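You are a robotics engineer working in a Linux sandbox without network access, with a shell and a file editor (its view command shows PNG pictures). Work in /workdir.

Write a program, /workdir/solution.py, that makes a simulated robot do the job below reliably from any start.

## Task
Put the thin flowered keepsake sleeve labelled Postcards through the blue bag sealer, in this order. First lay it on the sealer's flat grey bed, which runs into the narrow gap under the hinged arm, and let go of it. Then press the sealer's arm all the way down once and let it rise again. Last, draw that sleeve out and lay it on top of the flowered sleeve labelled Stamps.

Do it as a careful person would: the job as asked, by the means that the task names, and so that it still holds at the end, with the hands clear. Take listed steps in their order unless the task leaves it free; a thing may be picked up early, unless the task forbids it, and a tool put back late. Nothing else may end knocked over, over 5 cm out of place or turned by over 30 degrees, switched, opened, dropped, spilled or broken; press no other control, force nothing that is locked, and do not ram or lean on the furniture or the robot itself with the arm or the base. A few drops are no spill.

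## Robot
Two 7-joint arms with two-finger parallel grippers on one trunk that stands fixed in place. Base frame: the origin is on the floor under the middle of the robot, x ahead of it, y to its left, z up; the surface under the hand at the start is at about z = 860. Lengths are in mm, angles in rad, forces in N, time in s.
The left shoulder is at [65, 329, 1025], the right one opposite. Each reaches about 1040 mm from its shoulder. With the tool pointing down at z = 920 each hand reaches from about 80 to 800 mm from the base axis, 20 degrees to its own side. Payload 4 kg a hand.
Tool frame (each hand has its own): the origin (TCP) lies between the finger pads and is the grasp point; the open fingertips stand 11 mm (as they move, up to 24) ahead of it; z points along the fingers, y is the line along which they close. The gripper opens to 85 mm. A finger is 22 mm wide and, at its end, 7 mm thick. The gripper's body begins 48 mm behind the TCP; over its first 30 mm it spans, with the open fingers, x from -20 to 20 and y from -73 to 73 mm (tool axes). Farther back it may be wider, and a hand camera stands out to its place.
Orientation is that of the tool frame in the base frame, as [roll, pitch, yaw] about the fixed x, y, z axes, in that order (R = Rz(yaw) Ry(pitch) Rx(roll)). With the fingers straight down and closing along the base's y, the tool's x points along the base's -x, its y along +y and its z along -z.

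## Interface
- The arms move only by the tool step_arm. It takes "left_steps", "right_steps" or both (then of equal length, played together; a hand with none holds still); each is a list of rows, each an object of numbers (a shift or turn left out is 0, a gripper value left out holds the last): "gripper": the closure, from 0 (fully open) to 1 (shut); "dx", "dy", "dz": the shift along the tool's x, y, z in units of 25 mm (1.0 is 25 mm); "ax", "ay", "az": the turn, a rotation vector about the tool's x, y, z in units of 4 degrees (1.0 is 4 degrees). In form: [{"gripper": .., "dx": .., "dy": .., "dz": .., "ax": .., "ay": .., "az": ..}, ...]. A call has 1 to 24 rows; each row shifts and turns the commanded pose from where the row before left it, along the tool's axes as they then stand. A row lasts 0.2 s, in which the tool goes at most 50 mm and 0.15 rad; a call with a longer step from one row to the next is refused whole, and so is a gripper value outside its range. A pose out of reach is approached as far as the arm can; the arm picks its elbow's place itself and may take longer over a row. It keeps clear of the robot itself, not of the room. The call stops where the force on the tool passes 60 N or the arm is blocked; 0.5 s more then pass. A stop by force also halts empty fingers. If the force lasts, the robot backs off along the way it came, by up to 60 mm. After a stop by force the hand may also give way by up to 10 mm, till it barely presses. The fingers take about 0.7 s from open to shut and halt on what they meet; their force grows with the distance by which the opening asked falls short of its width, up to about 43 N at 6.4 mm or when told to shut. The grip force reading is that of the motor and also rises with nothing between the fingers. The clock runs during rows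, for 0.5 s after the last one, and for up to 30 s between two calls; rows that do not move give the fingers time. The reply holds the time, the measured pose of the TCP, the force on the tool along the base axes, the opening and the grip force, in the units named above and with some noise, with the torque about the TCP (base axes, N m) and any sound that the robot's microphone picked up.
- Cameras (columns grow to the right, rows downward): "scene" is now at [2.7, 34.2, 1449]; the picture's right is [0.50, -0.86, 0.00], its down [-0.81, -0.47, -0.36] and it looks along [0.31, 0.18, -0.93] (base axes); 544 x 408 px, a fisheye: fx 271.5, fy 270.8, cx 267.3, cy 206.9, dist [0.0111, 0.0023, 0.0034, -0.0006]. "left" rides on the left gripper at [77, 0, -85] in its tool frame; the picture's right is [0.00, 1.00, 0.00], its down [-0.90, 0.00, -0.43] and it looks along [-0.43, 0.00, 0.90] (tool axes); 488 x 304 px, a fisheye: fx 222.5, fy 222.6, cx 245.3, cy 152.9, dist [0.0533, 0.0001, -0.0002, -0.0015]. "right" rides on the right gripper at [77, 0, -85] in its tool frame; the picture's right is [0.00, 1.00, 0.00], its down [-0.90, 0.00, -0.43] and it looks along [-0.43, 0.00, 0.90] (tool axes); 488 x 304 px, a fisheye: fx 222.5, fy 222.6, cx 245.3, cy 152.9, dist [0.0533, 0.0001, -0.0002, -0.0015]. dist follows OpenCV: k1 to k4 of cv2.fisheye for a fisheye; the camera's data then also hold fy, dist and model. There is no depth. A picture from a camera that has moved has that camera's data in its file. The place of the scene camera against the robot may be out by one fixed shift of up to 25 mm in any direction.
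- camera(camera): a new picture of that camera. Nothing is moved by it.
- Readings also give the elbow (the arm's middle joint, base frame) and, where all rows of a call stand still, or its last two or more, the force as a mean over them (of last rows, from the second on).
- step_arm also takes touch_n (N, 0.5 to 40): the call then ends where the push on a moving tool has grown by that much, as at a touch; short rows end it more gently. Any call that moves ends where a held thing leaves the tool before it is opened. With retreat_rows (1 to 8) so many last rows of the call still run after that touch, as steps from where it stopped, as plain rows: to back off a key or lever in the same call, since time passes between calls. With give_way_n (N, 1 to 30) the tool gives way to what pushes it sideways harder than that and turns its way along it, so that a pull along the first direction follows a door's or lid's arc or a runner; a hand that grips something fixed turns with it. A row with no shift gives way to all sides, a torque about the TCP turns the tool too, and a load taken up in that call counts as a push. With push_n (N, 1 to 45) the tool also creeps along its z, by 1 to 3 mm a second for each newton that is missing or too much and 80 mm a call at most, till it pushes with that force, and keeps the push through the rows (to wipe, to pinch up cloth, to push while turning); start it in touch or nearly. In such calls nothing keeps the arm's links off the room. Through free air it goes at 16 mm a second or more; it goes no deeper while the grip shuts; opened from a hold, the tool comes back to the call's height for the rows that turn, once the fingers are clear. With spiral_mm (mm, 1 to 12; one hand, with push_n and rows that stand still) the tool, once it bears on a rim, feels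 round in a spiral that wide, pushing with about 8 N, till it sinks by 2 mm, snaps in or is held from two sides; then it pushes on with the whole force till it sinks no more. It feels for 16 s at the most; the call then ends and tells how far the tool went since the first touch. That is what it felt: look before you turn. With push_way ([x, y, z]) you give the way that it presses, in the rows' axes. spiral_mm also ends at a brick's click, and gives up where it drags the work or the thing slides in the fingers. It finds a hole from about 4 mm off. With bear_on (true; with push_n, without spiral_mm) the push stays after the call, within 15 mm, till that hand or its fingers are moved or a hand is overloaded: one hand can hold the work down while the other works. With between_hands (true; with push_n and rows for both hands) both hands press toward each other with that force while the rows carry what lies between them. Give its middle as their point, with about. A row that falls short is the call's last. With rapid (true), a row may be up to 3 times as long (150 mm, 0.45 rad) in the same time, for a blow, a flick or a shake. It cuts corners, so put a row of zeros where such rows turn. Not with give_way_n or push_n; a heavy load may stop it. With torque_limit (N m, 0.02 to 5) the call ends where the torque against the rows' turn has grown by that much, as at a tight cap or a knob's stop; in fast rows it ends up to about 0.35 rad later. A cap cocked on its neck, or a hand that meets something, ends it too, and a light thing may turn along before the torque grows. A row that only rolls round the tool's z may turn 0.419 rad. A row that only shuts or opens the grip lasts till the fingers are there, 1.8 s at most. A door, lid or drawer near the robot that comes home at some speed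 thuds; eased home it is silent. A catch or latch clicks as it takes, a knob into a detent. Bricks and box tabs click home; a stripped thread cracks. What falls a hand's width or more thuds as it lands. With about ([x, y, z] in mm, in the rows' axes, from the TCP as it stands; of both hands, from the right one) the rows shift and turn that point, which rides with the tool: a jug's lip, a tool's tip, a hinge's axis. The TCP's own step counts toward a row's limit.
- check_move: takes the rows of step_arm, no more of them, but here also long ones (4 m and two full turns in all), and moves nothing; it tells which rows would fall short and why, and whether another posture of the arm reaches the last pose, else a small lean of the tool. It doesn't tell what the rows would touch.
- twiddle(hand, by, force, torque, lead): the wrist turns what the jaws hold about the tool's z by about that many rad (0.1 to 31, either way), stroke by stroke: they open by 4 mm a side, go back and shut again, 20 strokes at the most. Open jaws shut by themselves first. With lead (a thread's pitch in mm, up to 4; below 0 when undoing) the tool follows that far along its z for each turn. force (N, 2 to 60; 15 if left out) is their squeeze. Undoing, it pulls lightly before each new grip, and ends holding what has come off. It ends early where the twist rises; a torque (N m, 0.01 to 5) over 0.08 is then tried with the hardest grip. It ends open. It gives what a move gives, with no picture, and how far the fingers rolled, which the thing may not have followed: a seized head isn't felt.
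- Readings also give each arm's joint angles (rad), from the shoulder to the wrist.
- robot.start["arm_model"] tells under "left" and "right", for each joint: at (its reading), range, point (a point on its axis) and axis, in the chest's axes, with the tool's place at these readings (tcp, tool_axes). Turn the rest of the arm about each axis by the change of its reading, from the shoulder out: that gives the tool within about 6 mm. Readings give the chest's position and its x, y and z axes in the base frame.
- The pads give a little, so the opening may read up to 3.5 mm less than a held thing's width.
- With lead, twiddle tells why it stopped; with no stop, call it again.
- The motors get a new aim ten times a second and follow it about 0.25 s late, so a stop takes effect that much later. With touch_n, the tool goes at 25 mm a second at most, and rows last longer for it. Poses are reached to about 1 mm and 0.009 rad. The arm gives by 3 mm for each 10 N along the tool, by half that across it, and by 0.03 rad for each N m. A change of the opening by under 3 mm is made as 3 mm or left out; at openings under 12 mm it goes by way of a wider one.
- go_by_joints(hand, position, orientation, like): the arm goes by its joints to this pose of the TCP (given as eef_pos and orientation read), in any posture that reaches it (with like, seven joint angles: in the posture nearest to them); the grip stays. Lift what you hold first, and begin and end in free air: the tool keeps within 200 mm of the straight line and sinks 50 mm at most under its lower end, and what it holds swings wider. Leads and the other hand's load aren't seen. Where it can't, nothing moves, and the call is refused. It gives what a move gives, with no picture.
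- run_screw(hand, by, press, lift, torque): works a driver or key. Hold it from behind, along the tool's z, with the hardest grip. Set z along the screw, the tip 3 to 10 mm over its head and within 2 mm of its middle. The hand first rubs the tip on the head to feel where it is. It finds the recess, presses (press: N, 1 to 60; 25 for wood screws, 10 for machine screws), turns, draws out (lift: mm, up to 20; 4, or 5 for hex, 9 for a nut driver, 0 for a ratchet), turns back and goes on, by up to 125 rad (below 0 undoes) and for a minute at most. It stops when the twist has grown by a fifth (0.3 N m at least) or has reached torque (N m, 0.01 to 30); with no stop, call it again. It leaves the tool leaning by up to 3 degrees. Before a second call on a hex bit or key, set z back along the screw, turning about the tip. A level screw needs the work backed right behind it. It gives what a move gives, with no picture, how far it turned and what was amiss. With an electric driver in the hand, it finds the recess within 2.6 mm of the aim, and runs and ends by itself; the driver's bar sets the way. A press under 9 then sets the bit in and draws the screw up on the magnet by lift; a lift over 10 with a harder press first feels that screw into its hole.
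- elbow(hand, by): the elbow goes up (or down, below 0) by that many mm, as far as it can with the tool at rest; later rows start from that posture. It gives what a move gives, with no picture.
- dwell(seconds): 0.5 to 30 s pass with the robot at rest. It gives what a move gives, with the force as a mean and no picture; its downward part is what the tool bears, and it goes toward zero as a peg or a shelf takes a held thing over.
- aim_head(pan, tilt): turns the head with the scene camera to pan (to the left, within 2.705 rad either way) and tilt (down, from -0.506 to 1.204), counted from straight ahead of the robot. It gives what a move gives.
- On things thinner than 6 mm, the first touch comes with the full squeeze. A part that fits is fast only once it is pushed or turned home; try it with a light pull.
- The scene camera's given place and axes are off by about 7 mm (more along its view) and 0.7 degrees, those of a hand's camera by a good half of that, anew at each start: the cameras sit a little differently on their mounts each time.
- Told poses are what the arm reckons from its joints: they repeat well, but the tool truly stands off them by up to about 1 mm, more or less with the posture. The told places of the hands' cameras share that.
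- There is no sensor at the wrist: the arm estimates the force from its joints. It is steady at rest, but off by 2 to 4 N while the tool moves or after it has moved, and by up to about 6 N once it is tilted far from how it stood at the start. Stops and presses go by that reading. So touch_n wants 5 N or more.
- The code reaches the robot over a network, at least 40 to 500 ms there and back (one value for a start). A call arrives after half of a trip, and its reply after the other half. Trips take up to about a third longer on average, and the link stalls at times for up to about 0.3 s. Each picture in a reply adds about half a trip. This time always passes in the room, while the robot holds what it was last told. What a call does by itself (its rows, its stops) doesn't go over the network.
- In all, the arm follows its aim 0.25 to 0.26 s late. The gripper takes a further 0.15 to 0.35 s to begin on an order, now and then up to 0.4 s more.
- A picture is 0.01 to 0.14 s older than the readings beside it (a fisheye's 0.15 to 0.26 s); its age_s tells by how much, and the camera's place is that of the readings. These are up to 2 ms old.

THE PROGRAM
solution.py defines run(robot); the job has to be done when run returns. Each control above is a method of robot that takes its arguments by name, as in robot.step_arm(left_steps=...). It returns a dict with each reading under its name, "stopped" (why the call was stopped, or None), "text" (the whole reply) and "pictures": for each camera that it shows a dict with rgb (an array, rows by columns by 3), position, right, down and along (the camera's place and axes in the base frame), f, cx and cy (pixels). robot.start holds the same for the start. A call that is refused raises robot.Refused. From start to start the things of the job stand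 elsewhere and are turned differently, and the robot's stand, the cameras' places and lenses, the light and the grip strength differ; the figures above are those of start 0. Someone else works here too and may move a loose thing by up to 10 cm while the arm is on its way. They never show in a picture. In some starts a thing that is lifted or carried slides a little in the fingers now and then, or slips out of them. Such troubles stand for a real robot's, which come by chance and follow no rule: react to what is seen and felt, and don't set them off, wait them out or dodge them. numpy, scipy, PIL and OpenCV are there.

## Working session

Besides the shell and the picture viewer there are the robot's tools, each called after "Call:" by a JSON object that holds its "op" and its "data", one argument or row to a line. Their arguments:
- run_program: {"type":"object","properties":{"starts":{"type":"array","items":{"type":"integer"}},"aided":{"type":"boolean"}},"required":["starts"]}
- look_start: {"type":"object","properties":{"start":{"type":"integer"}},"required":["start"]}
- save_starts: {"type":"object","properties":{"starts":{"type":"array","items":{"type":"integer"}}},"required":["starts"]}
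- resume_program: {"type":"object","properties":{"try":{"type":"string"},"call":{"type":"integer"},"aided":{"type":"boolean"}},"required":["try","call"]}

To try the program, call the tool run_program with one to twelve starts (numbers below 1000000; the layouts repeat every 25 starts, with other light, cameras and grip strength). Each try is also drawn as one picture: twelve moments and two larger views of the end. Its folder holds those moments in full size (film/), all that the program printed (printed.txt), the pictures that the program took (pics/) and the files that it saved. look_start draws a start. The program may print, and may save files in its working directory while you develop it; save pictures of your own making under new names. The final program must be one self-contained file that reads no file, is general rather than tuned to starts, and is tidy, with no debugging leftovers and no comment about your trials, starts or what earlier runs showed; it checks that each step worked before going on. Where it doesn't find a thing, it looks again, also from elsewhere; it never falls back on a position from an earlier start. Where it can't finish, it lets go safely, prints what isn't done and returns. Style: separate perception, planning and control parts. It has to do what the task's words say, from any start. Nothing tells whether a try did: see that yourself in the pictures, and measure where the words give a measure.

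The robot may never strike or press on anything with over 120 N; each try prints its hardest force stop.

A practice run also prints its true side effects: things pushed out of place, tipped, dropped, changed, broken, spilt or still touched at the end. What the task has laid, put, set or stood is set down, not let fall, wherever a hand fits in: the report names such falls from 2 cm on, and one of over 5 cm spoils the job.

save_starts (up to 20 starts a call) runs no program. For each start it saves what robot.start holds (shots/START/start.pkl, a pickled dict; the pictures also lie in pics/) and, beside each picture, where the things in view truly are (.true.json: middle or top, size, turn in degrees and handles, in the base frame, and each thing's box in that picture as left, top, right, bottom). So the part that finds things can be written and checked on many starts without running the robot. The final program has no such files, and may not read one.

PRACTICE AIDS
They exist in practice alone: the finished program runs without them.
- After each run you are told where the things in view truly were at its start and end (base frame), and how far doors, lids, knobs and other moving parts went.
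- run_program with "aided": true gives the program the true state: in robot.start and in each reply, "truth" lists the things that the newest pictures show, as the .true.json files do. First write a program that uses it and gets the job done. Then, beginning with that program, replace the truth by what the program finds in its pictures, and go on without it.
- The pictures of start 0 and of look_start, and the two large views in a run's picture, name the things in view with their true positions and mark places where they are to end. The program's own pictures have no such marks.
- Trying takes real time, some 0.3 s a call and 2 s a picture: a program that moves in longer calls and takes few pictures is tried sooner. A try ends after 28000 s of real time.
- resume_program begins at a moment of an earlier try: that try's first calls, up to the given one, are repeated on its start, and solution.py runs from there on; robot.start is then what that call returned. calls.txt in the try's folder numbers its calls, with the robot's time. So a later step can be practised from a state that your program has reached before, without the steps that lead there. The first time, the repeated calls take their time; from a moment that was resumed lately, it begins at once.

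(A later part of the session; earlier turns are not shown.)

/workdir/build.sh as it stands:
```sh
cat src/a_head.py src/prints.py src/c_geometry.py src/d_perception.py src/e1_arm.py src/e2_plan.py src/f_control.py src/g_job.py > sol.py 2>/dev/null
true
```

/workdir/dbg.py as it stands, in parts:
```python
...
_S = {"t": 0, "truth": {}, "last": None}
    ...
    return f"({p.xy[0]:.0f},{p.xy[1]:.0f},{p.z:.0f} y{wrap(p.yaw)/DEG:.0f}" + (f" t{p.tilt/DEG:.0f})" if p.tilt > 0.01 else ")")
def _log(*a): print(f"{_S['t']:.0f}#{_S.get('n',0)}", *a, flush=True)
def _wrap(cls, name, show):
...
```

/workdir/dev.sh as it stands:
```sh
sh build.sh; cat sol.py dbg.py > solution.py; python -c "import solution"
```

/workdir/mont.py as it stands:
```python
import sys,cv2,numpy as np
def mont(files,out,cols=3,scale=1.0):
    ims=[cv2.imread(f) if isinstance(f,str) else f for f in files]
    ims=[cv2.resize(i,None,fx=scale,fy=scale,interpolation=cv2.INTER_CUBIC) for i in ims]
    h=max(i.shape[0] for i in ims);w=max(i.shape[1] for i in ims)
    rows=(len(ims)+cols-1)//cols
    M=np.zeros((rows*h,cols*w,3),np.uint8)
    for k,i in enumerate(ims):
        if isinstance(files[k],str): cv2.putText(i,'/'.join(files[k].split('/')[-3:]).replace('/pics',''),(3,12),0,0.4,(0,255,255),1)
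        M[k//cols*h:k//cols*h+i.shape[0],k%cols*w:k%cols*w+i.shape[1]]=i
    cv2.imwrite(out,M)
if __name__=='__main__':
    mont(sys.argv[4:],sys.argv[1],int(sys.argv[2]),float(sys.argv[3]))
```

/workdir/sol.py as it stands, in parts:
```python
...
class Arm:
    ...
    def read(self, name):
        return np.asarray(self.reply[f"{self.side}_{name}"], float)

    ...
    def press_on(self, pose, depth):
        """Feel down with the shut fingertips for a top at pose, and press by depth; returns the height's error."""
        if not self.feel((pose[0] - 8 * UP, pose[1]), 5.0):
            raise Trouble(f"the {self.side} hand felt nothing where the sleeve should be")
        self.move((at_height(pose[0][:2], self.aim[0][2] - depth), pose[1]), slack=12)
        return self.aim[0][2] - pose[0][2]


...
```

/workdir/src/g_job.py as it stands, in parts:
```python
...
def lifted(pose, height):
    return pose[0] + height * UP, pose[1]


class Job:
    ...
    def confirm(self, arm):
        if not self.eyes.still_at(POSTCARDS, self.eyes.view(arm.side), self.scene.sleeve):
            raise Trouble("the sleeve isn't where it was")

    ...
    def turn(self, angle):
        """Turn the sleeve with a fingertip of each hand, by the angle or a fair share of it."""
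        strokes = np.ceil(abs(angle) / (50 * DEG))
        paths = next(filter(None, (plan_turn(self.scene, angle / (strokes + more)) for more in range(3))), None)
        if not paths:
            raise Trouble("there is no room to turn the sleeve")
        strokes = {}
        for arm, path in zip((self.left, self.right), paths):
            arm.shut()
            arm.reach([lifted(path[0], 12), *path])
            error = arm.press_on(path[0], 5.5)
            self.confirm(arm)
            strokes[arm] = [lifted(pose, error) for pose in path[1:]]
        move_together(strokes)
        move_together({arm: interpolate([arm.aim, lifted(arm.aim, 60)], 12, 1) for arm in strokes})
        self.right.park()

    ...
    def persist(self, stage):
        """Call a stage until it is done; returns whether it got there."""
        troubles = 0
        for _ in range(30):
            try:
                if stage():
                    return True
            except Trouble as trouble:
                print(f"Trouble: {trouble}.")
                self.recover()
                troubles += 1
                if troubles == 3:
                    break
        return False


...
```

Call:
{"op": "run_program", "data": {
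  "starts": [0],
  "aided": true
}}

```text
start 0: the program ran to its end; ended at 273 s after 166 calls; force stops 0; side effects: none; picture: runs/018_start0/film.png
truly, at the start (base frame, mm): keepsake sleeve middle [242.0, 149.0, 861.0], turned 1.0 degrees; bag sealer bed top [440.0, 195.0, 910.0], turned 90.0 degrees; bag sealer arm middle [510.0, 201.0, 976.0], turned to -0.0 degrees (shut 0.0, open 16.0); keepsake sleeve middle [330.0, -182.0, 861.0], turned 109.0 degrees; bag sealer timer dial middle [456.0, 45.0, 884.0], turned to 0.0 degrees (shut 0.0, open 120.0); bag sealer middle [432.0, 180.0, 902.0], turned -90.0 degrees; slide viewer power switch middle [445.0, -330.0, 909.0], turned to -0.0 degrees (shut 0.0, open 40.0); slide viewer middle [540.0, -380.0, 945.0], turned -90.0 degrees; bag sealer cord middle [689.0, 187.0, 875.0]; bag sealer plug middle [788.0, 180.0, 970.0], turned -90.0 degrees; slide viewer focus dial middle [442.0, -415.0, 903.0], turned to 0.0 degrees (shut 0.0, open 180.0)
truly, at the end (base frame, mm): keepsake sleeve middle [383.0, 193.0, 911.0], turned -25.0 degrees; bag sealer bed top [440.0, 195.0, 910.0], turned 90.0 degrees; bag sealer arm middle [510.0, 201.0, 976.0], turned to -0.0 degrees (shut 0.0, open 16.0); keepsake sleeve middle [330.0, -182.0, 861.0], turned 109.0 degrees; photo slide middle [360.0, -550.0, 865.0], turned -90.0 degrees; photo slide middle [300.0, -550.0, 865.0], turned -90.0 degrees; photo slide middle [360.0, -610.0, 865.0], turned -90.0 degrees; photo slide middle [300.0, -610.0, 865.0], turned -90.0 degrees; slide tray middle [330.0, -610.0, 866.0], turned 90.0 degrees; slide viewer focus dial middle [442.0, -415.0, 903.0], turned to 0.0 degrees (shut 0.0, open 180.0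); photo slide middle [360.0, -670.0, 865.0], turned -90.0 degrees; photo slide middle [300.0, -670.0, 865.0], turned -90.0 degrees; slide viewer power switch middle [445.0, -330.0, 909.0], turned to -0.0 degrees (shut 0.0, open 40.0); slide viewer middle [540.0, -380.0, 945.0], turned -90.0 degrees; brass bangle middle [290.0, -820.0, 866.0], turned 90.0 degrees; bag sealer middle [432.0, 180.0, 902.0], turned -90.0 degrees
truly, parts that move: bag sealer arm turns from 0 (shut) to 16 (open) degrees: -0 at the start, -0 to -0 on the way, -0 at the end; bag sealer timer dial turns from 0 (shut) to 120 (open) degrees: 0 at the start, 0 to 0 on the way, 0 at the end; slide viewer power switch turns from 0 (shut) to 40 (open) degrees: -0 at the start, -0 to -0 on the way, -0 at the end; slide viewer focus dial turns from 0 (shut) to 180 (open) degrees: 0 at the start, 0 to 0 on the way, 0 at the end
11#7     TRUE bag se(432,180,902 y0 t0) keepsa(242,149,861 y91 t0) keepsa(330,-182,861 y-161 t0)
13#8 search ('Postcards', 'sealer') ['(230,147,863 y90)', '(494,189,910 y-1)']
29#17 measure Postcards (242,147,863 y90)
35#21 measure_sealer (510,192,910 y-1)
44#29 measure_edge (197,195,860 y0) 0.5
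50#33 calibrate_scene {'left': array([ 5., -1., -1.]), 'scene': array([  1., -12.,  -2.])}
56#37 search ('Stamps',) ['(328,-181,863 y-161)']
60#41 measure Postcards (242,147,863 y90)
60#41 >> slide [223. 210.]
81#54     TRUE keepsa(223,212,861 y91 t0)
81#54 measure Postcards (222,210,863 y90)
81#54 >> carry_to_bed [-75.  49.] h70
Trouble: the fingers closed on nothing.
109#68     TRUE keepsa(274,194,861 y91 t0)
109#68 measure Postcards (274,193,863 y91)
109#68 >> slide [223. 210.]
127#80     TRUE keepsa(225,212,861 y91 t0)
127#80 measure Postcards (225,211,863 y91)
127#80 >> carry_to_bed [-81.  51.] h75
145#88 pinch w 2.9 q [1.6, 1.1, 0.2, 1.6, 0.3, 1.8, 1.8]
148#91     TRUE keepsa(226,217,939 y91 t6)
148#91 in_hand (227,216,940 y91 t6) expected (225,211,941 y91 t6)
166#100     TRUE keepsa(361,187,911 y65 t0)
166#100 measure Postcards (360,186,913 y65)
170#104 measure_sealer (510,192,910 y-0)
170#104 >> slide [382. 194.]
189#117     TRUE keepsa(382,194,911 y65 t0)
189#117 measure Postcards (382,193,913 y65)
192#121 measure_sealer (510,193,910 y-1)
192#121 >> turn -65
202#127     TRUE keepsa(383,195,912 y65 t0)
217#135     TRUE keepsa(383,195,911 y65 t0)
217#135 still_at False (386,210,913 y65) 0.64
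Trouble: the sleeve isn't where it was.
233#143     TRUE keepsa(383,194,911 y65 t0)
233#143 measure Postcards (383,192,913 y64)
237#147 measure_sealer (510,192,910 y-1)
237#147 >> turn -65
246#153     TRUE keepsa(383,194,912 y65 t0)
259#160 still_at False (386,210,913 y65) 0.62
Trouble: the sleeve isn't where it was.
Not done: laying the sleeve on the bed; pressing the arm; laying the sleeve on the Stamps sleeve.
273#166 end
```

View /workdir/runs/018_start0/film.png

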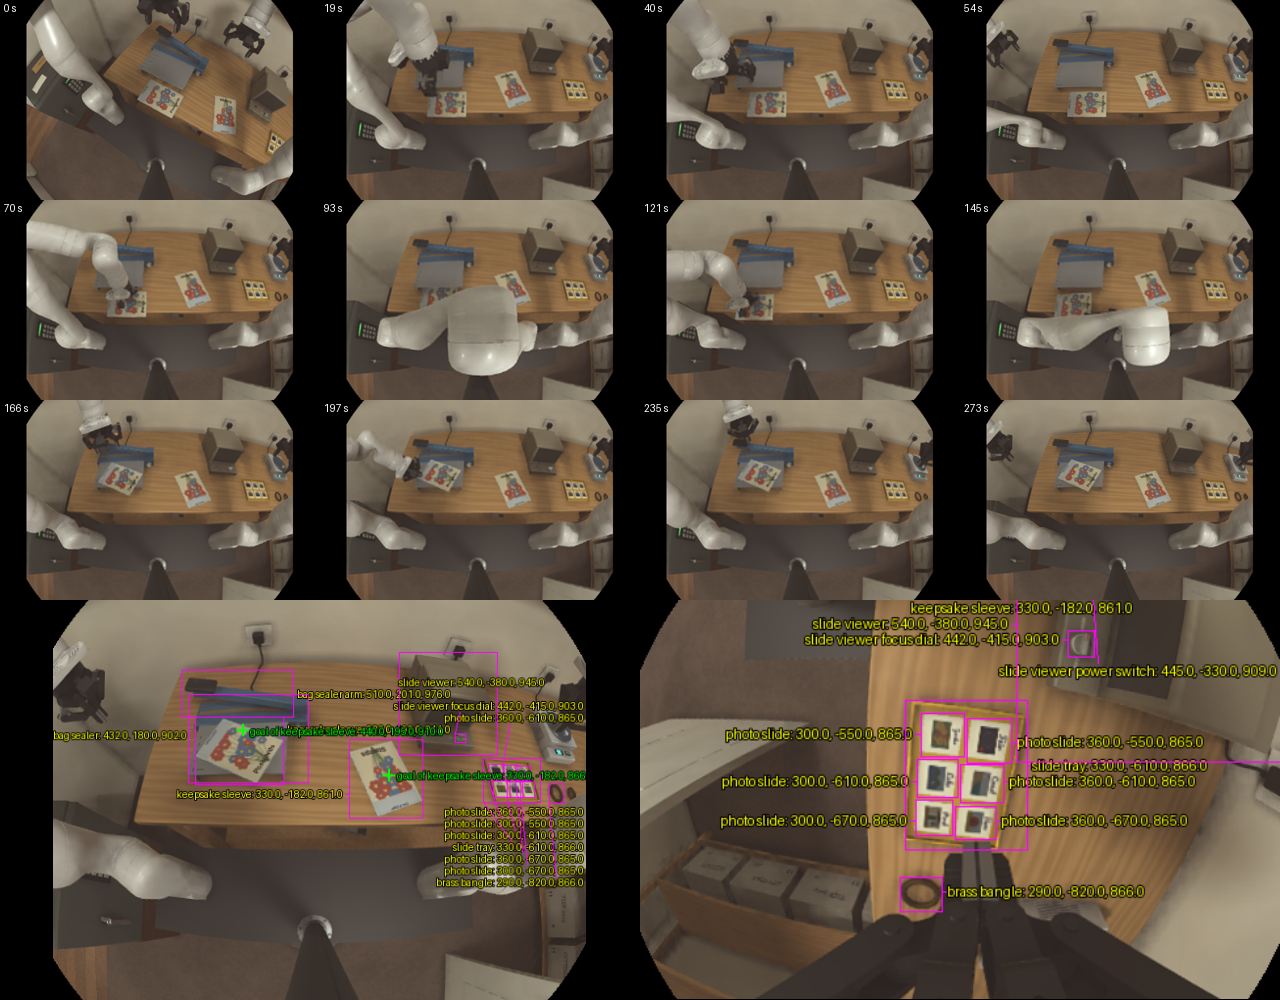

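```bash
cd /workdir && sed -n 52,68p runs/018_start0/calls.txt | cut -c1-200; ls runs/018_start0 runs/018_start0/pics | head -60 | tr '\n' ' '
```

```text
52 79.8 s step_arm
53 81.2 s dwell
54 81.5 s camera
55 82.5 s check_move
56 86.4 s step_arm
57 88.8 s step_arm
58 90.2 s dwell
59 90.5 s camera
60 93.2 s step_arm
61 95.6 s step_arm
62 99.7 s step_arm
63 103.5 s step_arm
64 104.5 s step_arm
65 104.9 s check_move
66 107.7 s step_arm
67 109.0 s dwell
68 109.4 s camera
runs/018_start0: calls.txt film film.png pics printed.txt solution.py  runs/018_start0/pics: 000_left.json 000_left.png 000_right.json 000_right.png 000_scene.json 000_scene.png 008_scene.json 008_scene.png 014_left.json 014_left.png 020_left.json 020_left.png 025_left.json 025_left.png 030_left.json 030_left.png 034_left.json 034_left.png 039_scene.json 039_scene.png 042_scene.json 042_scene.png 048_left.json 048_left.png 057_left.json 057_left.png 064_left.json 064_left.png 070_left.json 070_left.png 082_left.json 082_left.png 089_left.json 089_left.png 096_left.json 096_left.png 103_left.json 103_left.png 110_scene.json 110_scene.png 121_left.json 121_left.png 125_left.json 125_left.png 133_left.json 133_left.png 140_left.json 140_left.png 144_left.json 144_left.png 151_left.json 
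```

```bash
cd /workdir && python - <<'E'
def sub(path, old, new, count=1):
    s=open(path).read()
    assert old in s, (path, old)
    open(path,'w').write(s.replace(old,new,count))
p='src/g_job.py'
sub(p,'''            error = arm.press_on(path[0], 5.5)
            self.confirm(arm)
            strokes[arm] = [lifted(pose, error) for pose in path[1:]]
''','''            error = arm.press_on(path[0], 5.5)
            strokes[arm] = [lifted(pose, error) for pose in path[1:]]
        self.confirm(self.left)
''')
sub(p,'if troubles == 3:','if troubles == 6:')
p='dbg.py'
sub(p,'''def _log(*a): print(f"{_S['t']:.0f}#{_S.get('n',0)}", *a, flush=True)''','''_F = open("log.txt", "w")
_print = print
def _log(*a): _print(f"{_S['t']:.0f}#{_S.get('n',0)}", *a, flush=True, file=_F)
def print(*a):
    _print(*a); _log(*a)''')
E
sh dev.sh; cat > lg.sh <<'E'
# usage: lg.sh RUNPREFIX [grep pattern]
for d in runs/$1*; do echo "== $d"; find $d -name log.txt | xargs cat | grep -E "${2:-.}" | cut -c1-${3:-170}; done
E
```

```text
(no output)
```

Call:
{"op": "run_program", "data": {
  "starts": [0,1,15],
  "aided": true
}}

```text
start 0: the program ran to its end; ended at 496 s after 346 calls; force stops 0; side effects: none; picture: runs/019_start0/film.png
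truly, at the start (base frame, mm): keepsake sleeve middle [242.0, 149.0, 861.0], turned 1.0 degrees; bag sealer bed top [440.0, 195.0, 910.0], turned 90.0 degrees; bag sealer arm middle [510.0, 201.0, 976.0], turned to -0.0 degrees (shut 0.0, open 16.0); keepsake sleeve middle [330.0, -182.0, 861.0], turned 109.0 degrees; bag sealer timer dial middle [456.0, 45.0, 884.0], turned to 0.0 degrees (shut 0.0, open 120.0); bag sealer middle [432.0, 180.0, 902.0], turned -90.0 degrees; slide viewer power switch middle [445.0, -330.0, 909.0], turned to -0.0 degrees (shut 0.0, open 40.0); slide viewer middle [540.0, -380.0, 945.0], turned -90.0 degrees; bag sealer cord middle [689.0, 187.0, 875.0]; bag sealer plug middle [788.0, 180.0, 970.0], turned -90.0 degrees; slide viewer focus dial middle [442.0, -415.0, 903.0], turned to 0.0 degrees (shut 0.0, open 180.0)
truly, at the end (base frame, mm): keepsake sleeve middle [366.0, 298.0, 911.0], turned -85.0 degrees; bag sealer bed top [440.0, 195.0, 910.0], turned 90.0 degrees; bag sealer arm middle [510.0, 201.0, 976.0], turned to -0.0 degrees (shut 0.0, open 16.0); keepsake sleeve middle [330.0, -182.0, 861.0], turned 109.0 degrees; photo slide middle [300.0, -550.0, 865.0], turned -90.0 degrees; photo slide middle [360.0, -550.0, 865.0], turned -90.0 degrees; photo slide middle [300.0, -610.0, 865.0], turned -90.0 degrees; photo slide middle [360.0, -610.0, 865.0], turned -90.0 degrees; slide tray middle [330.0, -610.0, 866.0], turned 90.0 degrees; slide viewer focus dial middle [442.0, -415.0, 903.0], turned to 0.0 degrees (shut 0.0, open 180.0); photo slide middle [300.0, -670.0, 865.0], turned -90.0 degrees; photo slide middle [360.0, -670.0, 865.0], turned -90.0 degrees; slide viewer power switch middle [445.0, -330.0, 909.0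], turned to -0.0 degrees (shut 0.0, open 40.0); slide viewer middle [540.0, -380.0, 945.0], turned -90.0 degrees; bag sealer middle [432.0, 180.0, 902.0], turned -90.0 degrees; brass bangle middle [290.0, -820.0, 866.0], turned 90.0 degrees
truly, parts that move: bag sealer arm turns from 0 (shut) to 16 (open) degrees: -0 at the start, -0 to 14.8 on the way, -0 at the end; bag sealer timer dial turns from 0 (shut) to 120 (open) degrees: 0 at the start, 0 to 0 on the way, 0 at the end; slide viewer power switch turns from 0 (shut) to 40 (open) degrees: -0 at the start, -0 to -0 on the way, -0 at the end; slide viewer focus dial turns from 0 (shut) to 180 (open) degrees: 0 at the start, 0 to 0 on the way, 0 at the end
Trouble: the sleeve isn't where it was.
Trouble: the left hand felt nothing where the sleeve should be.
Trouble: a finger met something beside the sleeve.
Trouble: a finger met something beside the sleeve.
Trouble: a finger met something beside the sleeve.
Trouble: a finger met something beside the sleeve.
Trouble: a finger met something beside the sleeve.
Trouble: the left arm was stopped in row 6 (left hand): the arm was blocked (upper arm on something outside); the commanded pose is now the measured one.
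Not done: laying the sleeve on the Stamps sleeve.

start 1: the program ran to its end; ended at 147 s after 154 calls; force stops 0; side effects: none; picture: runs/019_start1/film.png
truly, at the start (base frame, mm): keepsake sleeve middle [190.0, 68.0, 861.0], turned -180.0 degrees; bag sealer bed top [390.0, 95.0, 910.0], turned 90.0 degrees; bag sealer arm middle [460.0, 101.0, 976.0], turned to -0.0 degrees (shut 0.0, open 16.0); keepsake sleeve middle [306.0, -199.0, 861.0], turned 98.0 degrees; bag sealer middle [382.0, 80.0, 902.0], turned -90.0 degrees; bag sealer timer dial middle [406.0, -55.0, 884.0], turned to 0.0 degrees (shut 0.0, open 120.0); slide viewer power switch middle [395.0, -430.0, 909.0], turned to -0.0 degrees (shut 0.0, open 40.0); bag sealer cord middle [639.0, 87.0, 875.0]; small carton middle [620.0, -120.0, 1560.0], turned -89.0 degrees; bag sealer plug middle [738.0, 80.0, 970.0], turned -90.0 degrees
truly, at the end (base frame, mm): keepsake sleeve middle [173.0, 189.0, 861.0], turned -180.0 degrees; bag sealer bed top [390.0, 95.0, 910.0], turned 90.0 degrees; bag sealer arm middle [460.0, 101.0, 976.0], turned to -0.0 degrees (shut 0.0, open 16.0); keepsake sleeve middle [306.0, -199.0, 861.0], turned 98.0 degrees; slide viewer focus dial middle [392.0, -515.0, 903.0], turned to 0.0 degrees (shut 0.0, open 180.0); slide viewer power switch middle [395.0, -430.0, 909.0], turned to -0.0 degrees (shut 0.0, open 40.0); slide viewer middle [490.0, -480.0, 945.0], turned -90.0 degrees; photo slide middle [310.0, -650.0, 865.0], turned -90.0 degrees; photo slide middle [250.0, -650.0, 865.0], turned -90.0 degrees; photo slide middle [310.0, -710.0, 865.0], turned -90.0 degrees; slide tray middle [280.0, -710.0, 866.0], turned 90.0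 degrees; photo slide middle [250.0, -710.0, 865.0], turned -90.0 degrees; photo slide middle [310.0, -770.0, 865.0], turned -90.0 degrees; photo slide middle [250.0, -770.0, 865.0], turned -90.0 degrees; slide viewer plug middle [738.0, -600.0, 970.0], turned -90.0 degrees
truly, parts that move: bag sealer arm turns from 0 (shut) to 16 (open) degrees: -0 at the start, -0 to -0 on the way, -0 at the end; bag sealer timer dial turns from 0 (shut) to 120 (open) degrees: 0 at the start, 0 to 0 on the way, 0 at the end; slide viewer power switch turns from 0 (shut) to 40 (open) degrees: -0 at the start, -0 to -0 on the way, -0 at the end; slide viewer focus dial turns from 0 (shut) to 180 (open) degrees: 0 at the start, 0 to 0 on the way, 0 at the end
Trouble: the left arm found no way to where it is needed.
Trouble: the left arm found no way to where it is needed.
Trouble: the left arm found no way to where it is needed.
Trouble: the left arm found no way to where it is needed.
Trouble: the left arm found no way to where it is needed.
Trouble: the left arm found no way to where it is needed.
Not done: laying the sleeve on the bed; pressing the arm; laying the sleeve on the Stamps sleeve.

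start 15: the program ran to its end; ended at 249 s after 190 calls; force stops 0; side effects: none; picture: runs/019_start15/film.png
truly, at the start (base frame, mm): keepsake sleeve middle [305.0, 132.0, 861.0], turned -5.0 degrees; bag sealer bed top [490.0, 145.0, 910.0], turned 90.0 degrees; bag sealer arm middle [560.0, 151.0, 976.0], turned to -0.0 degrees (shut 0.0, open 16.0); keepsake sleeve middle [535.0, -143.0, 861.0], turned 78.0 degrees; bag sealer timer dial middle [506.0, -5.0, 884.0], turned to 0.0 degrees (shut 0.0, open 120.0); bag sealer middle [482.0, 130.0, 902.0], turned -90.0 degrees; slide viewer power switch middle [495.0, -380.0, 909.0], turned to -0.0 degrees (shut 0.0, open 40.0)
truly, at the end (base frame, mm): keepsake sleeve middle [431.0, 147.0, 911.0], turned -56.0 degrees; bag sealer bed top [490.0, 145.0, 910.0], turned 90.0 degrees; bag sealer arm middle [560.0, 151.0, 976.0], turned to -0.0 degrees (shut 0.0, open 16.0); keepsake sleeve middle [535.0, -143.0, 861.0], turned 78.0 degrees; photo slide middle [350.0, -600.0, 865.0], turned -90.0 degrees; photo slide middle [410.0, -600.0, 865.0], turned -90.0 degrees; slide viewer focus dial middle [492.0, -465.0, 903.0], turned to 0.0 degrees (shut 0.0, open 180.0); photo slide middle [350.0, -660.0, 865.0], turned -90.0 degrees; slide tray middle [380.0, -660.0, 866.0], turned 90.0 degrees; photo slide middle [410.0, -660.0, 865.0], turned -90.0 degrees; slide viewer power switch middle [495.0, -380.0, 909.0], turned to -0.0 degrees (shut 0.0, open 40.0); photo slide middle [350.0, -720.0, 865.0], turned -90.0 degrees; photo slide middle [410.0, -720.0, 865.0], turned -90.0 degrees; slide viewer middle [590.0, -430.0, 945.0], turned -90.0 degrees; brass bangle middle [340.0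, -870.0, 866.0], turned 90.0 degrees
truly, parts that move: bag sealer arm turns from 0 (shut) to 16 (open) degrees: -0 at the start, -0 to -0 on the way, -0 at the end; bag sealer timer dial turns from 0 (shut) to 120 (open) degrees: 0 at the start, 0 to 0 on the way, 0 at the end; slide viewer power switch turns from 0 (shut) to 40 (open) degrees: -0 at the start, -0 to -0 on the way, -0 at the end; slide viewer focus dial turns from 0 (shut) to 180 (open) degrees: 0 at the start, 0 to 0 on the way, 0 at the end
Trouble: the left hand felt nothing where the sleeve should be.
Trouble: the left hand felt nothing where the sleeve should be.
Trouble: the left hand felt nothing where the sleeve should be.
Trouble: the left hand felt nothing where the sleeve should be.
Trouble: the left hand felt nothing where the sleeve should be.
Trouble: the left hand felt nothing where the sleeve should be.
Not done: laying the sleeve on the bed; pressing the arm; laying the sleeve on the Stamps sleeve.
```

```bash
cd /workdir; sh lg.sh 019_start0 | tail -n +28 | grep -v measure_sealer; sh lg.sh 019_start15 | grep -v measure_sealer | head -48
```

```text
168#111 measure Postcards (382,194,913 y75)
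171#115 >> turn -76
194#127     TRUE keepsa(383,196,911 y76 t0)
210#135     TRUE keepsa(381,194,911 y40 t0)
210#135 measure Postcards (381,193,913 y39)
214#139 >> turn -40
221#142 Trouble: the left hand felt nothing where the sleeve should be.
228#148     TRUE keepsa(380,194,911 y40 t0)
228#148 measure Postcards (380,193,913 y40)
232#152 >> turn -40
270#172     TRUE keepsa(377,196,911 y5 t0)
270#172 measure Postcards (377,195,913 y4)
274#176 >> slide [438. 223.]
283#182 still_at True (377,195,913 y5) 0.40
292#188     TRUE keepsa(437,224,911 y5 t0)
292#188 measure Postcards (437,222,913 y5)
300#196 measure Postcards (437,223,913 y5)
304#200 >> press 
332#219 press ok True
339#227 measure Postcards (437,223,913 y5)
341#229 check_stamps (328,-181,863 y-161)
341#229 >> slide [366. 298.]
351#235 still_at True (436,224,913 y5) 0.31
361#241     TRUE keepsa(366,298,911 y5 t0)
361#241 measure Postcards (366,296,913 y4)
361#241 >> carry_to_stamps 
361#242   short left row 7, 8, 9, 10, 11 (row 7: joint 4 at its end (1 is at the shoulder); short by 262.0 mm and 0.209 rad; another posture 
361#243   short left row 9, 10, 11 (row 9: joint 1 at its end (1 is at the shoulder); short by 30.0 mm and 0.0 rad; another posture of the ar
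361#244   short left row 7, 8, 9, 10, 11 (row 7: joint 1, 7 at its end (1 is at the shoulder); short by 27.0 mm and 0.035 rad; another postur
361#245   short left row 7, 8, 9, 10, 11 (row 7: joint 4 at its end (1 is at the shoulder); short by 288.0 mm and 0.244 rad; another posture 
361#246   short left row 10 (row 10: joint 1 at its end (1 is at the shoulder); short by 3.0 mm and 0.105 rad; another posture of the arm rea
376#253 STOPPED stopped in row 4 (left hand): the arm was blocked (upper arm on something outside); the commanded pose is now the measured one [359.6, 379.5, 930.1] [0.3,
376#253 Trouble: a finger met something beside the sleeve.
385#259 measure Postcards (366,296,913 y4)
385#259 >> carry_to_stamps 
385#260   short left row 7, 8, 9, 10, 11 (row 7: joint 4 at its end (1 is at the shoulder); short by 266.0 mm and 0.209 rad; another posture 
385#261   short left row 9, 10, 11 (row 9: joint 1 at its end (1 is at the shoulder); short by 25.0 mm and 0.0 rad; another posture of the ar
385#262   short left row 7, 8, 9, 10, 11 (row 7: joint 1, 7 at its end (1 is at the shoulder); short by 27.0 mm and 0.035 rad; another postur
385#263   short left row 7, 8, 9, 10, 11 (row 7: joint 4 at its end (1 is at the shoulder); short by 290.0 mm and 0.244 rad; another posture 
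385#264   short left row 10, 11, 12 (row 10: joint 1, 7 at its end (1 is at the shoulder); short by 6.0 mm and 0.175 rad; another posture of 
398#271 STOPPED stopped in row 3 (left hand): the arm was blocked (upper arm on something outside); the commanded pose is now the measured one [359.6, 383.1, 932.5] [1.3,
398#271 Trouble: a finger met something beside the sleeve.
407#277 measure Postcards (366,296,913 y4)
407#277 >> carry_to_stamps 
407#278   short left row 7, 8, 9, 10, 11 (row 7: joint 4 at its end (1 is at the shoulder); short by 262.0 mm and 0.209 rad; another posture 
407#279   short left row 9, 10, 11 (row 9: joint 1 at its end (1 is at the shoulder); short by 25.0 mm and 0.0 rad; another posture of the ar
407#280   short left row 7, 8, 9, 10, 11 (row 7: joint 1, 7 at its end (1 is at the shoulder); short by 27.0 mm and 0.035 rad; another postur
407#281   short left row 7, 8, 9, 10, 11 (row 7: joint 4 at its end (1 is at the shoulder); short by 290.0 mm and 0.244 rad; another posture 
407#282   short left row 10, 11, 12 (row 10: joint 1, 7 at its end (1 is at the shoulder); short by 5.0 mm and 0.192 rad; another posture of 
422#289 STOPPED stopped in row 3 (left hand): the arm was blocked (upper arm on something outside); the commanded pose is now the measured one [361.1, 382.2, 930.5] [-0.1
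422#289 Trouble: a finger met something beside the sleeve.
430#295 measure Postcards (367,296,913 y4)
430#295 >> carry_to_stamps 
430#296   short left row 7, 8, 9, 10, 11 (row 7: joint 4 at its end (1 is at the shoulder); short by 262.0 mm and 0.209 rad; another posture 
430#297   short left row 7, 9, 10, 11 (row 7: joint 4 at its end (1 is at the shoulder); short by 211.0 mm and 0.14 rad; another posture of t
430#298   short left row 7, 8, 9, 10, 11 (row 7: joint 1, 7 at its end (1 is at the shoulder); short by 27.0 mm and 0.035 rad; another postur
430#299   short left row 7, 8, 9, 10, 11 (row 7: joint 4 at its end (1 is at the shoulder); short by 287.0 mm and 0.244 rad; another posture 
430#300   short left row 10, 11, 12 (row 10: joint 1, 7 at its end (1 is at the shoulder); short by 5.0 mm and 0.175 rad; another posture of 
444#307 STOPPED stopped in row 4 (left hand): the arm was blocked (upper arm on something outside); the commanded pose is now the measured one [360.8, 378.5, 931.9] [0.0,
444#307 Trouble: a finger met something beside the sleeve.
453#313 measure Postcards (366,296,913 y4)
453#313 >> carry_to_stamps 
453#314   short left row 7, 8, 9, 10, 11 (row 7: joint 4 at its end (1 is at the shoulder); short by 267.0 mm and 0.209 rad; another posture 
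453#315   short left row 9, 10, 11 (row 9: joint 1 at its end (1 is at the shoulder); short by 25.0 mm and 0.0 rad; another posture of the ar
453#316   short left row 7, 8, 9, 10, 11 (row 7: joint 1, 7 at its end (1 is at the shoulder); short by 25.0 mm and 0.035 rad; another postur
453#317   short left row 7, 8, 9, 10, 11 (row 7: joint 4 at its end (1 is at the shoulder); short by 292.0 mm and 0.244 rad; another posture 
453#318   short left row 10 (row 10: joint 1 at its end (1 is at the shoulder); short by 3.0 mm and 0.087 rad; another posture of the arm rea
466#325 STOPPED stopped in row 3 (left hand): the arm was blocked (upper arm on something outside); the commanded pose is now the measured one [360.1, 383.7, 932.5] [0.5,
466#325 Trouble: a finger met something beside the sleeve.
475#331 measure Postcards (366,296,913 y4)
475#331 >> carry_to_stamps 
475#332   short left row 7, 8, 9, 10, 11 (row 7: joint 4 at its end (1 is at the shoulder); short by 267.0 mm and 0.209 rad; another posture 
475#333   short left row 9, 10, 11 (row 9: joint 1 at its end (1 is at the shoulder); short by 30.0 mm and 0.0 rad; another posture of the ar
475#334   short left row 7, 8, 9, 10, 11 (row 7: joint 1, 7 at its end (1 is at the shoulder); short by 27.0 mm and 0.035 rad; another postur
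475#335   short left row 7, 8, 9, 10, 11 (row 7: joint 4 at its end (1 is at the shoulder); short by 292.0 mm and 0.244 rad; another posture 
475#336   short left row 10, 11, 12 (row 10: joint 1, 7 at its end (1 is at the shoulder); short by 5.0 mm and 0.192 rad; another posture of 
488#342 STOPPED stopped in row 6 (left hand): the arm was blocked (upper arm on something outside); the commanded pose is now the measured one [359.4, 384.0, 928.2] [-0.5
488#342 Trouble: the left arm was stopped in row 6 (left hand): the arm was blocked (upper arm on something outside); the commanded pose is now the measured one.
496#346 Not done: laying the sleeve on the Stamps sleeve.
496#346 end
== runs/019_start15
9#7     TRUE keepsa(305,132,861 y85 t0) keepsa(535,-143,861 y168 t0)
10#8 search ('Postcards', 'sealer') ['(291,116,863 y86)', '(547,130,910 y0)']
17#12     TRUE bag se(482,130,902 y0 t0)
25#17 measure Postcards (305,131,863 y85)
38#29 measure_edge (248,146,860 y0) 0.5
42#33 calibrate_scene {'left': array([-3., -1., -1.]), 'scene': array([-14., -13.,   5.])}
46#37 search ('Stamps',) ['(540,-143,863 y169)']
51#41 measure Postcards (305,131,863 y85)
51#41 >> slide [274. 230.]
61#48     TRUE keepsa(306,132,861 y85 t0)
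70#54     TRUE keepsa(275,231,861 y85 t0)
70#54 measure Postcards (275,230,863 y85)
70#54 >> carry_to_bed [-80.  47.] h60
85#62 pinch w 2.9 q [1.6, 1.1, 0.1, 1.8, 0.5, 1.6, 1.8]
88#65     TRUE keepsa(278,236,939 y85 t6)
88#65 in_hand (277,235,941 y85 t6) expected (276,230,941 y85 t6)
104#74     TRUE keepsa(408,147,911 y64 t0)
104#74 measure Postcards (408,146,913 y63)
107#78 >> slide [434. 144.]
116#85     TRUE keepsa(409,147,911 y64 t0)
123#91     TRUE keepsa(434,146,911 y64 t0)
123#91 measure Postcards (435,144,913 y63)
126#95 >> turn -64
158#114     TRUE keepsa(432,146,911 y34 t0)
158#114 measure Postcards (432,145,913 y33)
161#118 >> turn -34
167#121 Trouble: the left hand felt nothing where the sleeve should be.
173#127 measure Postcards (432,145,913 y33)
176#131 >> turn -34
182#134 Trouble: the left hand felt nothing where the sleeve should be.
189#140 measure Postcards (432,145,913 y33)
192#144 >> turn -34
198#147 Trouble: the left hand felt nothing where the sleeve should be.
204#153     TRUE keepsa(431,147,911 y34 t0)
204#153 measure Postcards (432,146,913 y34)
207#157 >> turn -34
213#160 Trouble: the left hand felt nothing where the sleeve should be.
219#166 measure Postcards (432,146,913 y34)
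222#170 >> turn -34
228#173 Trouble: the left hand felt nothing where the sleeve should be.
234#179 measure Postcards (431,146,913 y34)
237#183 >> turn -34
243#186 Trouble: the left hand felt nothing where the sleeve should be.
249#190 Not done: laying the sleeve on the bed; pressing the arm; laying the sleeve on the Stamps sleeve.
249#190 end
```

```bash
cd /workdir && sh lg.sh 019_start1 . 200| head -36
```

```text
== runs/019_start1
10#7     TRUE keepsa(190,68,861 y-90 t0) keepsa(306,-199,861 y-172 t0)
11#8 search ('Postcards', 'sealer') ['(185,89,863 y-90)', '(447,112,910 y0)']
19#12     TRUE bag se(382,80,902 y0 t0)
28#17 measure Postcards (190,69,863 y-90)
33#21 measure_sealer (458,93,910 y0)
42#29 measure_edge (144,92,860 y0) 0.0
49#33 calibrate_scene {'left': array([ 3., -1., -1.]), 'scene': array([23., -6., -8.])}
54#37 search ('Stamps',) ['(309,-198,863 y-171)']
59#41 measure Postcards (190,69,863 y-90)
59#41 >> slide [172. 190.]
80#54     TRUE keepsa(173,189,861 y-90 t0)
80#54 measure Postcards (173,190,863 y-90)
80#54 >> carry_to_bed [ 75. -53.] h75
80#55   short left row 2, 3 (row 2: the arm would meet the robot's body; short by 6.0 mm and 0.035 rad; another posture of the arm reaches 
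80#56   short left row 2, 3 (row 2: the arm would meet the robot's body; short by 6.0 mm and 0.035 rad; another posture of the arm reaches 
80#57   short left row 2, 3 (row 2: the arm would meet the robot's body; short by 6.0 mm and 0.035 rad; another posture of the arm reaches 
82#59 REFUSED go_by_joints it found no way there; nothing moved
84#61 REFUSED go_by_joints it found no way there; nothing moved
85#63 REFUSED go_by_joints it found no way there; nothing moved
86#65 REFUSED go_by_joints it found no way there; nothing moved
86#65 Trouble: the left arm found no way to where it is needed.
91#71 measure Postcards (173,190,863 y-90)
91#71 >> carry_to_bed [ 74. -53.] h75
91#72   short left row 2, 3 (row 2: the arm would meet the robot's body; short by 6.0 mm and 0.035 rad; another posture of the arm reaches 
91#73   short left row 2, 3 (row 2: the arm would meet the robot's body; short by 6.0 mm and 0.035 rad; another posture of the arm reaches 
91#74   short left row 2, 3 (row 2: the arm would meet the robot's body; short by 6.0 mm and 0.035 rad; another posture of the arm reaches 
93#76 REFUSED go_by_joints it found no way there; nothing moved
94#78 REFUSED go_by_joints it found no way there; nothing moved
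96#80 REFUSED go_by_joints it found no way there; nothing moved
97#82 REFUSED go_by_joints it found no way there; nothing moved
97#82 Trouble: the left arm found no way to where it is needed.
102#88 measure Postcards (173,190,863 y-90)
102#88 >> carry_to_bed [ 74. -53.] h75
102#89   short left row 2, 3 (row 2: the arm would meet the robot's body; short by 6.0 mm and 0.035 rad; another posture of the arm reaches 
102#90   short left row 2, 3 (row 2: the arm would meet the robot's body; short by 6.0 mm and 0.035 rad; another posture of the arm reaches 
```

```bash
cd /workdir && ls runs/019_start0/film | tr '\n' ' '; ls runs/019_start0/pics/*scene.png | tr '\n' ' '; python mont.py v/m.png 3 0.8 $(ls runs/019_start0/film/*.png | sed -n '9,11p')
```

```text
00_0s.png 01_27s.png 02_51s.png 03_75s.png 04_100s.png 05_128s.png 06_159s.png 07_200s.png 08_251s.png 09_332s.png 10_402s.png 11_496s.png runs/019_start0/pics/000_scene.png runs/019_start0/pics/008_scene.png runs/019_start0/pics/039_scene.png runs/019_start0/pics/042_scene.png runs/019_start0/pics/079_scene.png runs/019_start0/pics/263_scene.png 
```

View /workdir/v/m.png

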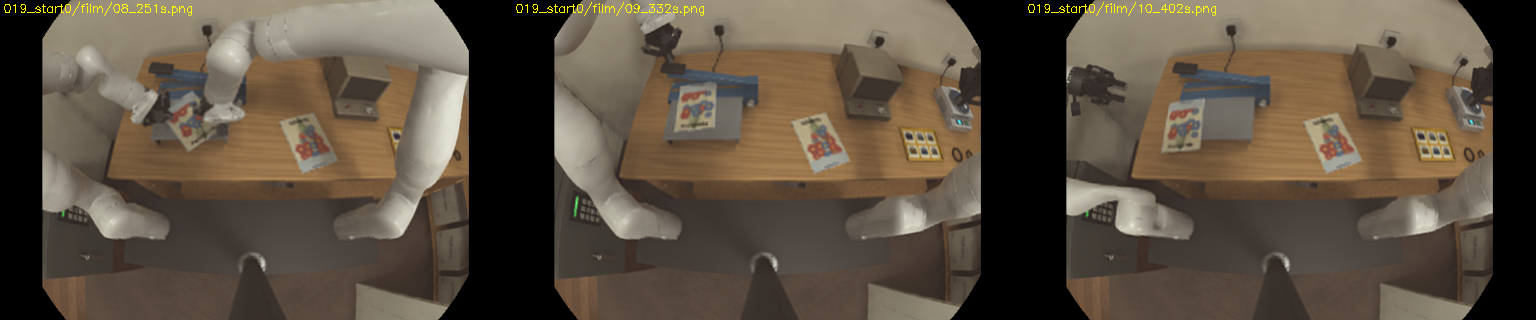

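```bash
cd /workdir && cat > solution.py <<'E'
import numpy as np
def run(robot):
    d=robot.start
    print(d['left_elbow'],d['left_joint angles'],d['left_eef_pos'])
    for pan,tilt in ((1.3,0.7),(1.9,0.5)):
        robot.aim_head(pan=pan,tilt=tilt);robot.dwell(seconds=0.5);robot.camera(camera='scene')
E
sed -n 246,254p runs/019_start0/calls.txt | tr '\n' ' '
```

```text
246 363.8 s check_move 247 364.2 s check_move 248 367.7 s step_arm 249 370.1 s step_arm 250 371.4 s dwell 251 371.7 s camera 252 374.0 s step_arm 253 376.4 s step_arm 254 379.6 s step_arm 
```

Call:
{"op": "resume_program", "data": {
  "try": "019_start0",
  "call": 253
}}

```text
start 0: the program ran to its end; ended at 384 s after 6 calls; force stops 0; side effects: none; picture: runs/020_start0/film.png
truly, at the start (base frame, mm): keepsake sleeve middle [242.0, 149.0, 861.0], turned 1.0 degrees; bag sealer bed top [440.0, 195.0, 910.0], turned 90.0 degrees; bag sealer arm middle [510.0, 201.0, 976.0], turned to -0.0 degrees (shut 0.0, open 16.0); keepsake sleeve middle [330.0, -182.0, 861.0], turned 109.0 degrees; bag sealer timer dial middle [456.0, 45.0, 884.0], turned to 0.0 degrees (shut 0.0, open 120.0); bag sealer middle [432.0, 180.0, 902.0], turned -90.0 degrees; slide viewer power switch middle [445.0, -330.0, 909.0], turned to -0.0 degrees (shut 0.0, open 40.0); slide viewer middle [540.0, -380.0, 945.0], turned -90.0 degrees; bag sealer cord middle [689.0, 187.0, 875.0]; bag sealer plug middle [788.0, 180.0, 970.0], turned -90.0 degrees; slide viewer focus dial middle [442.0, -415.0, 903.0], turned to 0.0 degrees (shut 0.0, open 180.0)
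truly, at the end (base frame, mm): keepsake sleeve middle [366.0, 298.0, 911.0], turned -85.0 degrees; bag sealer bed top [440.0, 195.0, 910.0], turned 90.0 degrees; bag sealer arm middle [510.0, 201.0, 976.0], turned to -0.0 degrees (shut 0.0, open 16.0); keepsake sleeve middle [330.0, -182.0, 861.0], turned 109.0 degrees; bag sealer middle [432.0, 180.0, 902.0], turned -90.0 degrees; photo slide middle [300.0, -550.0, 865.0], turned -90.0 degrees; photo slide middle [360.0, -550.0, 865.0], turned -90.0 degrees; photo slide middle [300.0, -610.0, 865.0], turned -90.0 degrees; photo slide middle [360.0, -610.0, 865.0], turned -90.0 degrees; slide tray middle [330.0, -610.0, 866.0], turned 90.0 degrees; slide viewer focus dial middle [442.0, -415.0, 903.0], turned to 0.0 degrees (shut 0.0, open 180.0); photo slide middle [300.0, -670.0, 865.0], turned -90.0 degrees; photo slide middle [360.0, -670.0, 865.0], turned -90.0 degrees; slide viewer power switch middle [445.0, -330.0, 909.0], turned to -0.0 degrees (shut 0.0, open 40.0); bag sealer timer dial middle [456.0, 45.0, 884.0], turned to 0.0 degrees (shut 0.0, open 120.0); slide viewer middle [540.0, -380.0, 945.0], turned -90.0 degrees
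truly, parts that move: bag sealer arm turns from 0 (shut) to 16 (open) degrees: -0 at the start, -0 to 14.8 on the way, -0 at the end; bag sealer timer dial turns from 0 (shut) to 120 (open) degrees: 0 at the start, 0 to 0 on the way, 0 at the end; slide viewer power switch turns from 0 (shut) to 40 (open) degrees: -0 at the start, -0 to -0 on the way, -0 at the end; slide viewer focus dial turns from 0 (shut) to 180 (open) degrees: 0 at the start, 0 to 0 on the way, 0 at the end
[43.0, 748.1, 976.1] [1.504, -1.702, 1.405, 1.925, 0.522, 1.335, 2.82] [359.7, 379.5, 930.0]
```

```bash
cd /workdir && python mont.py v/m.png 2 1.2 $(ls runs/020_start0/pics/*scene.png | tail -2)
```

```text
(no output)
```

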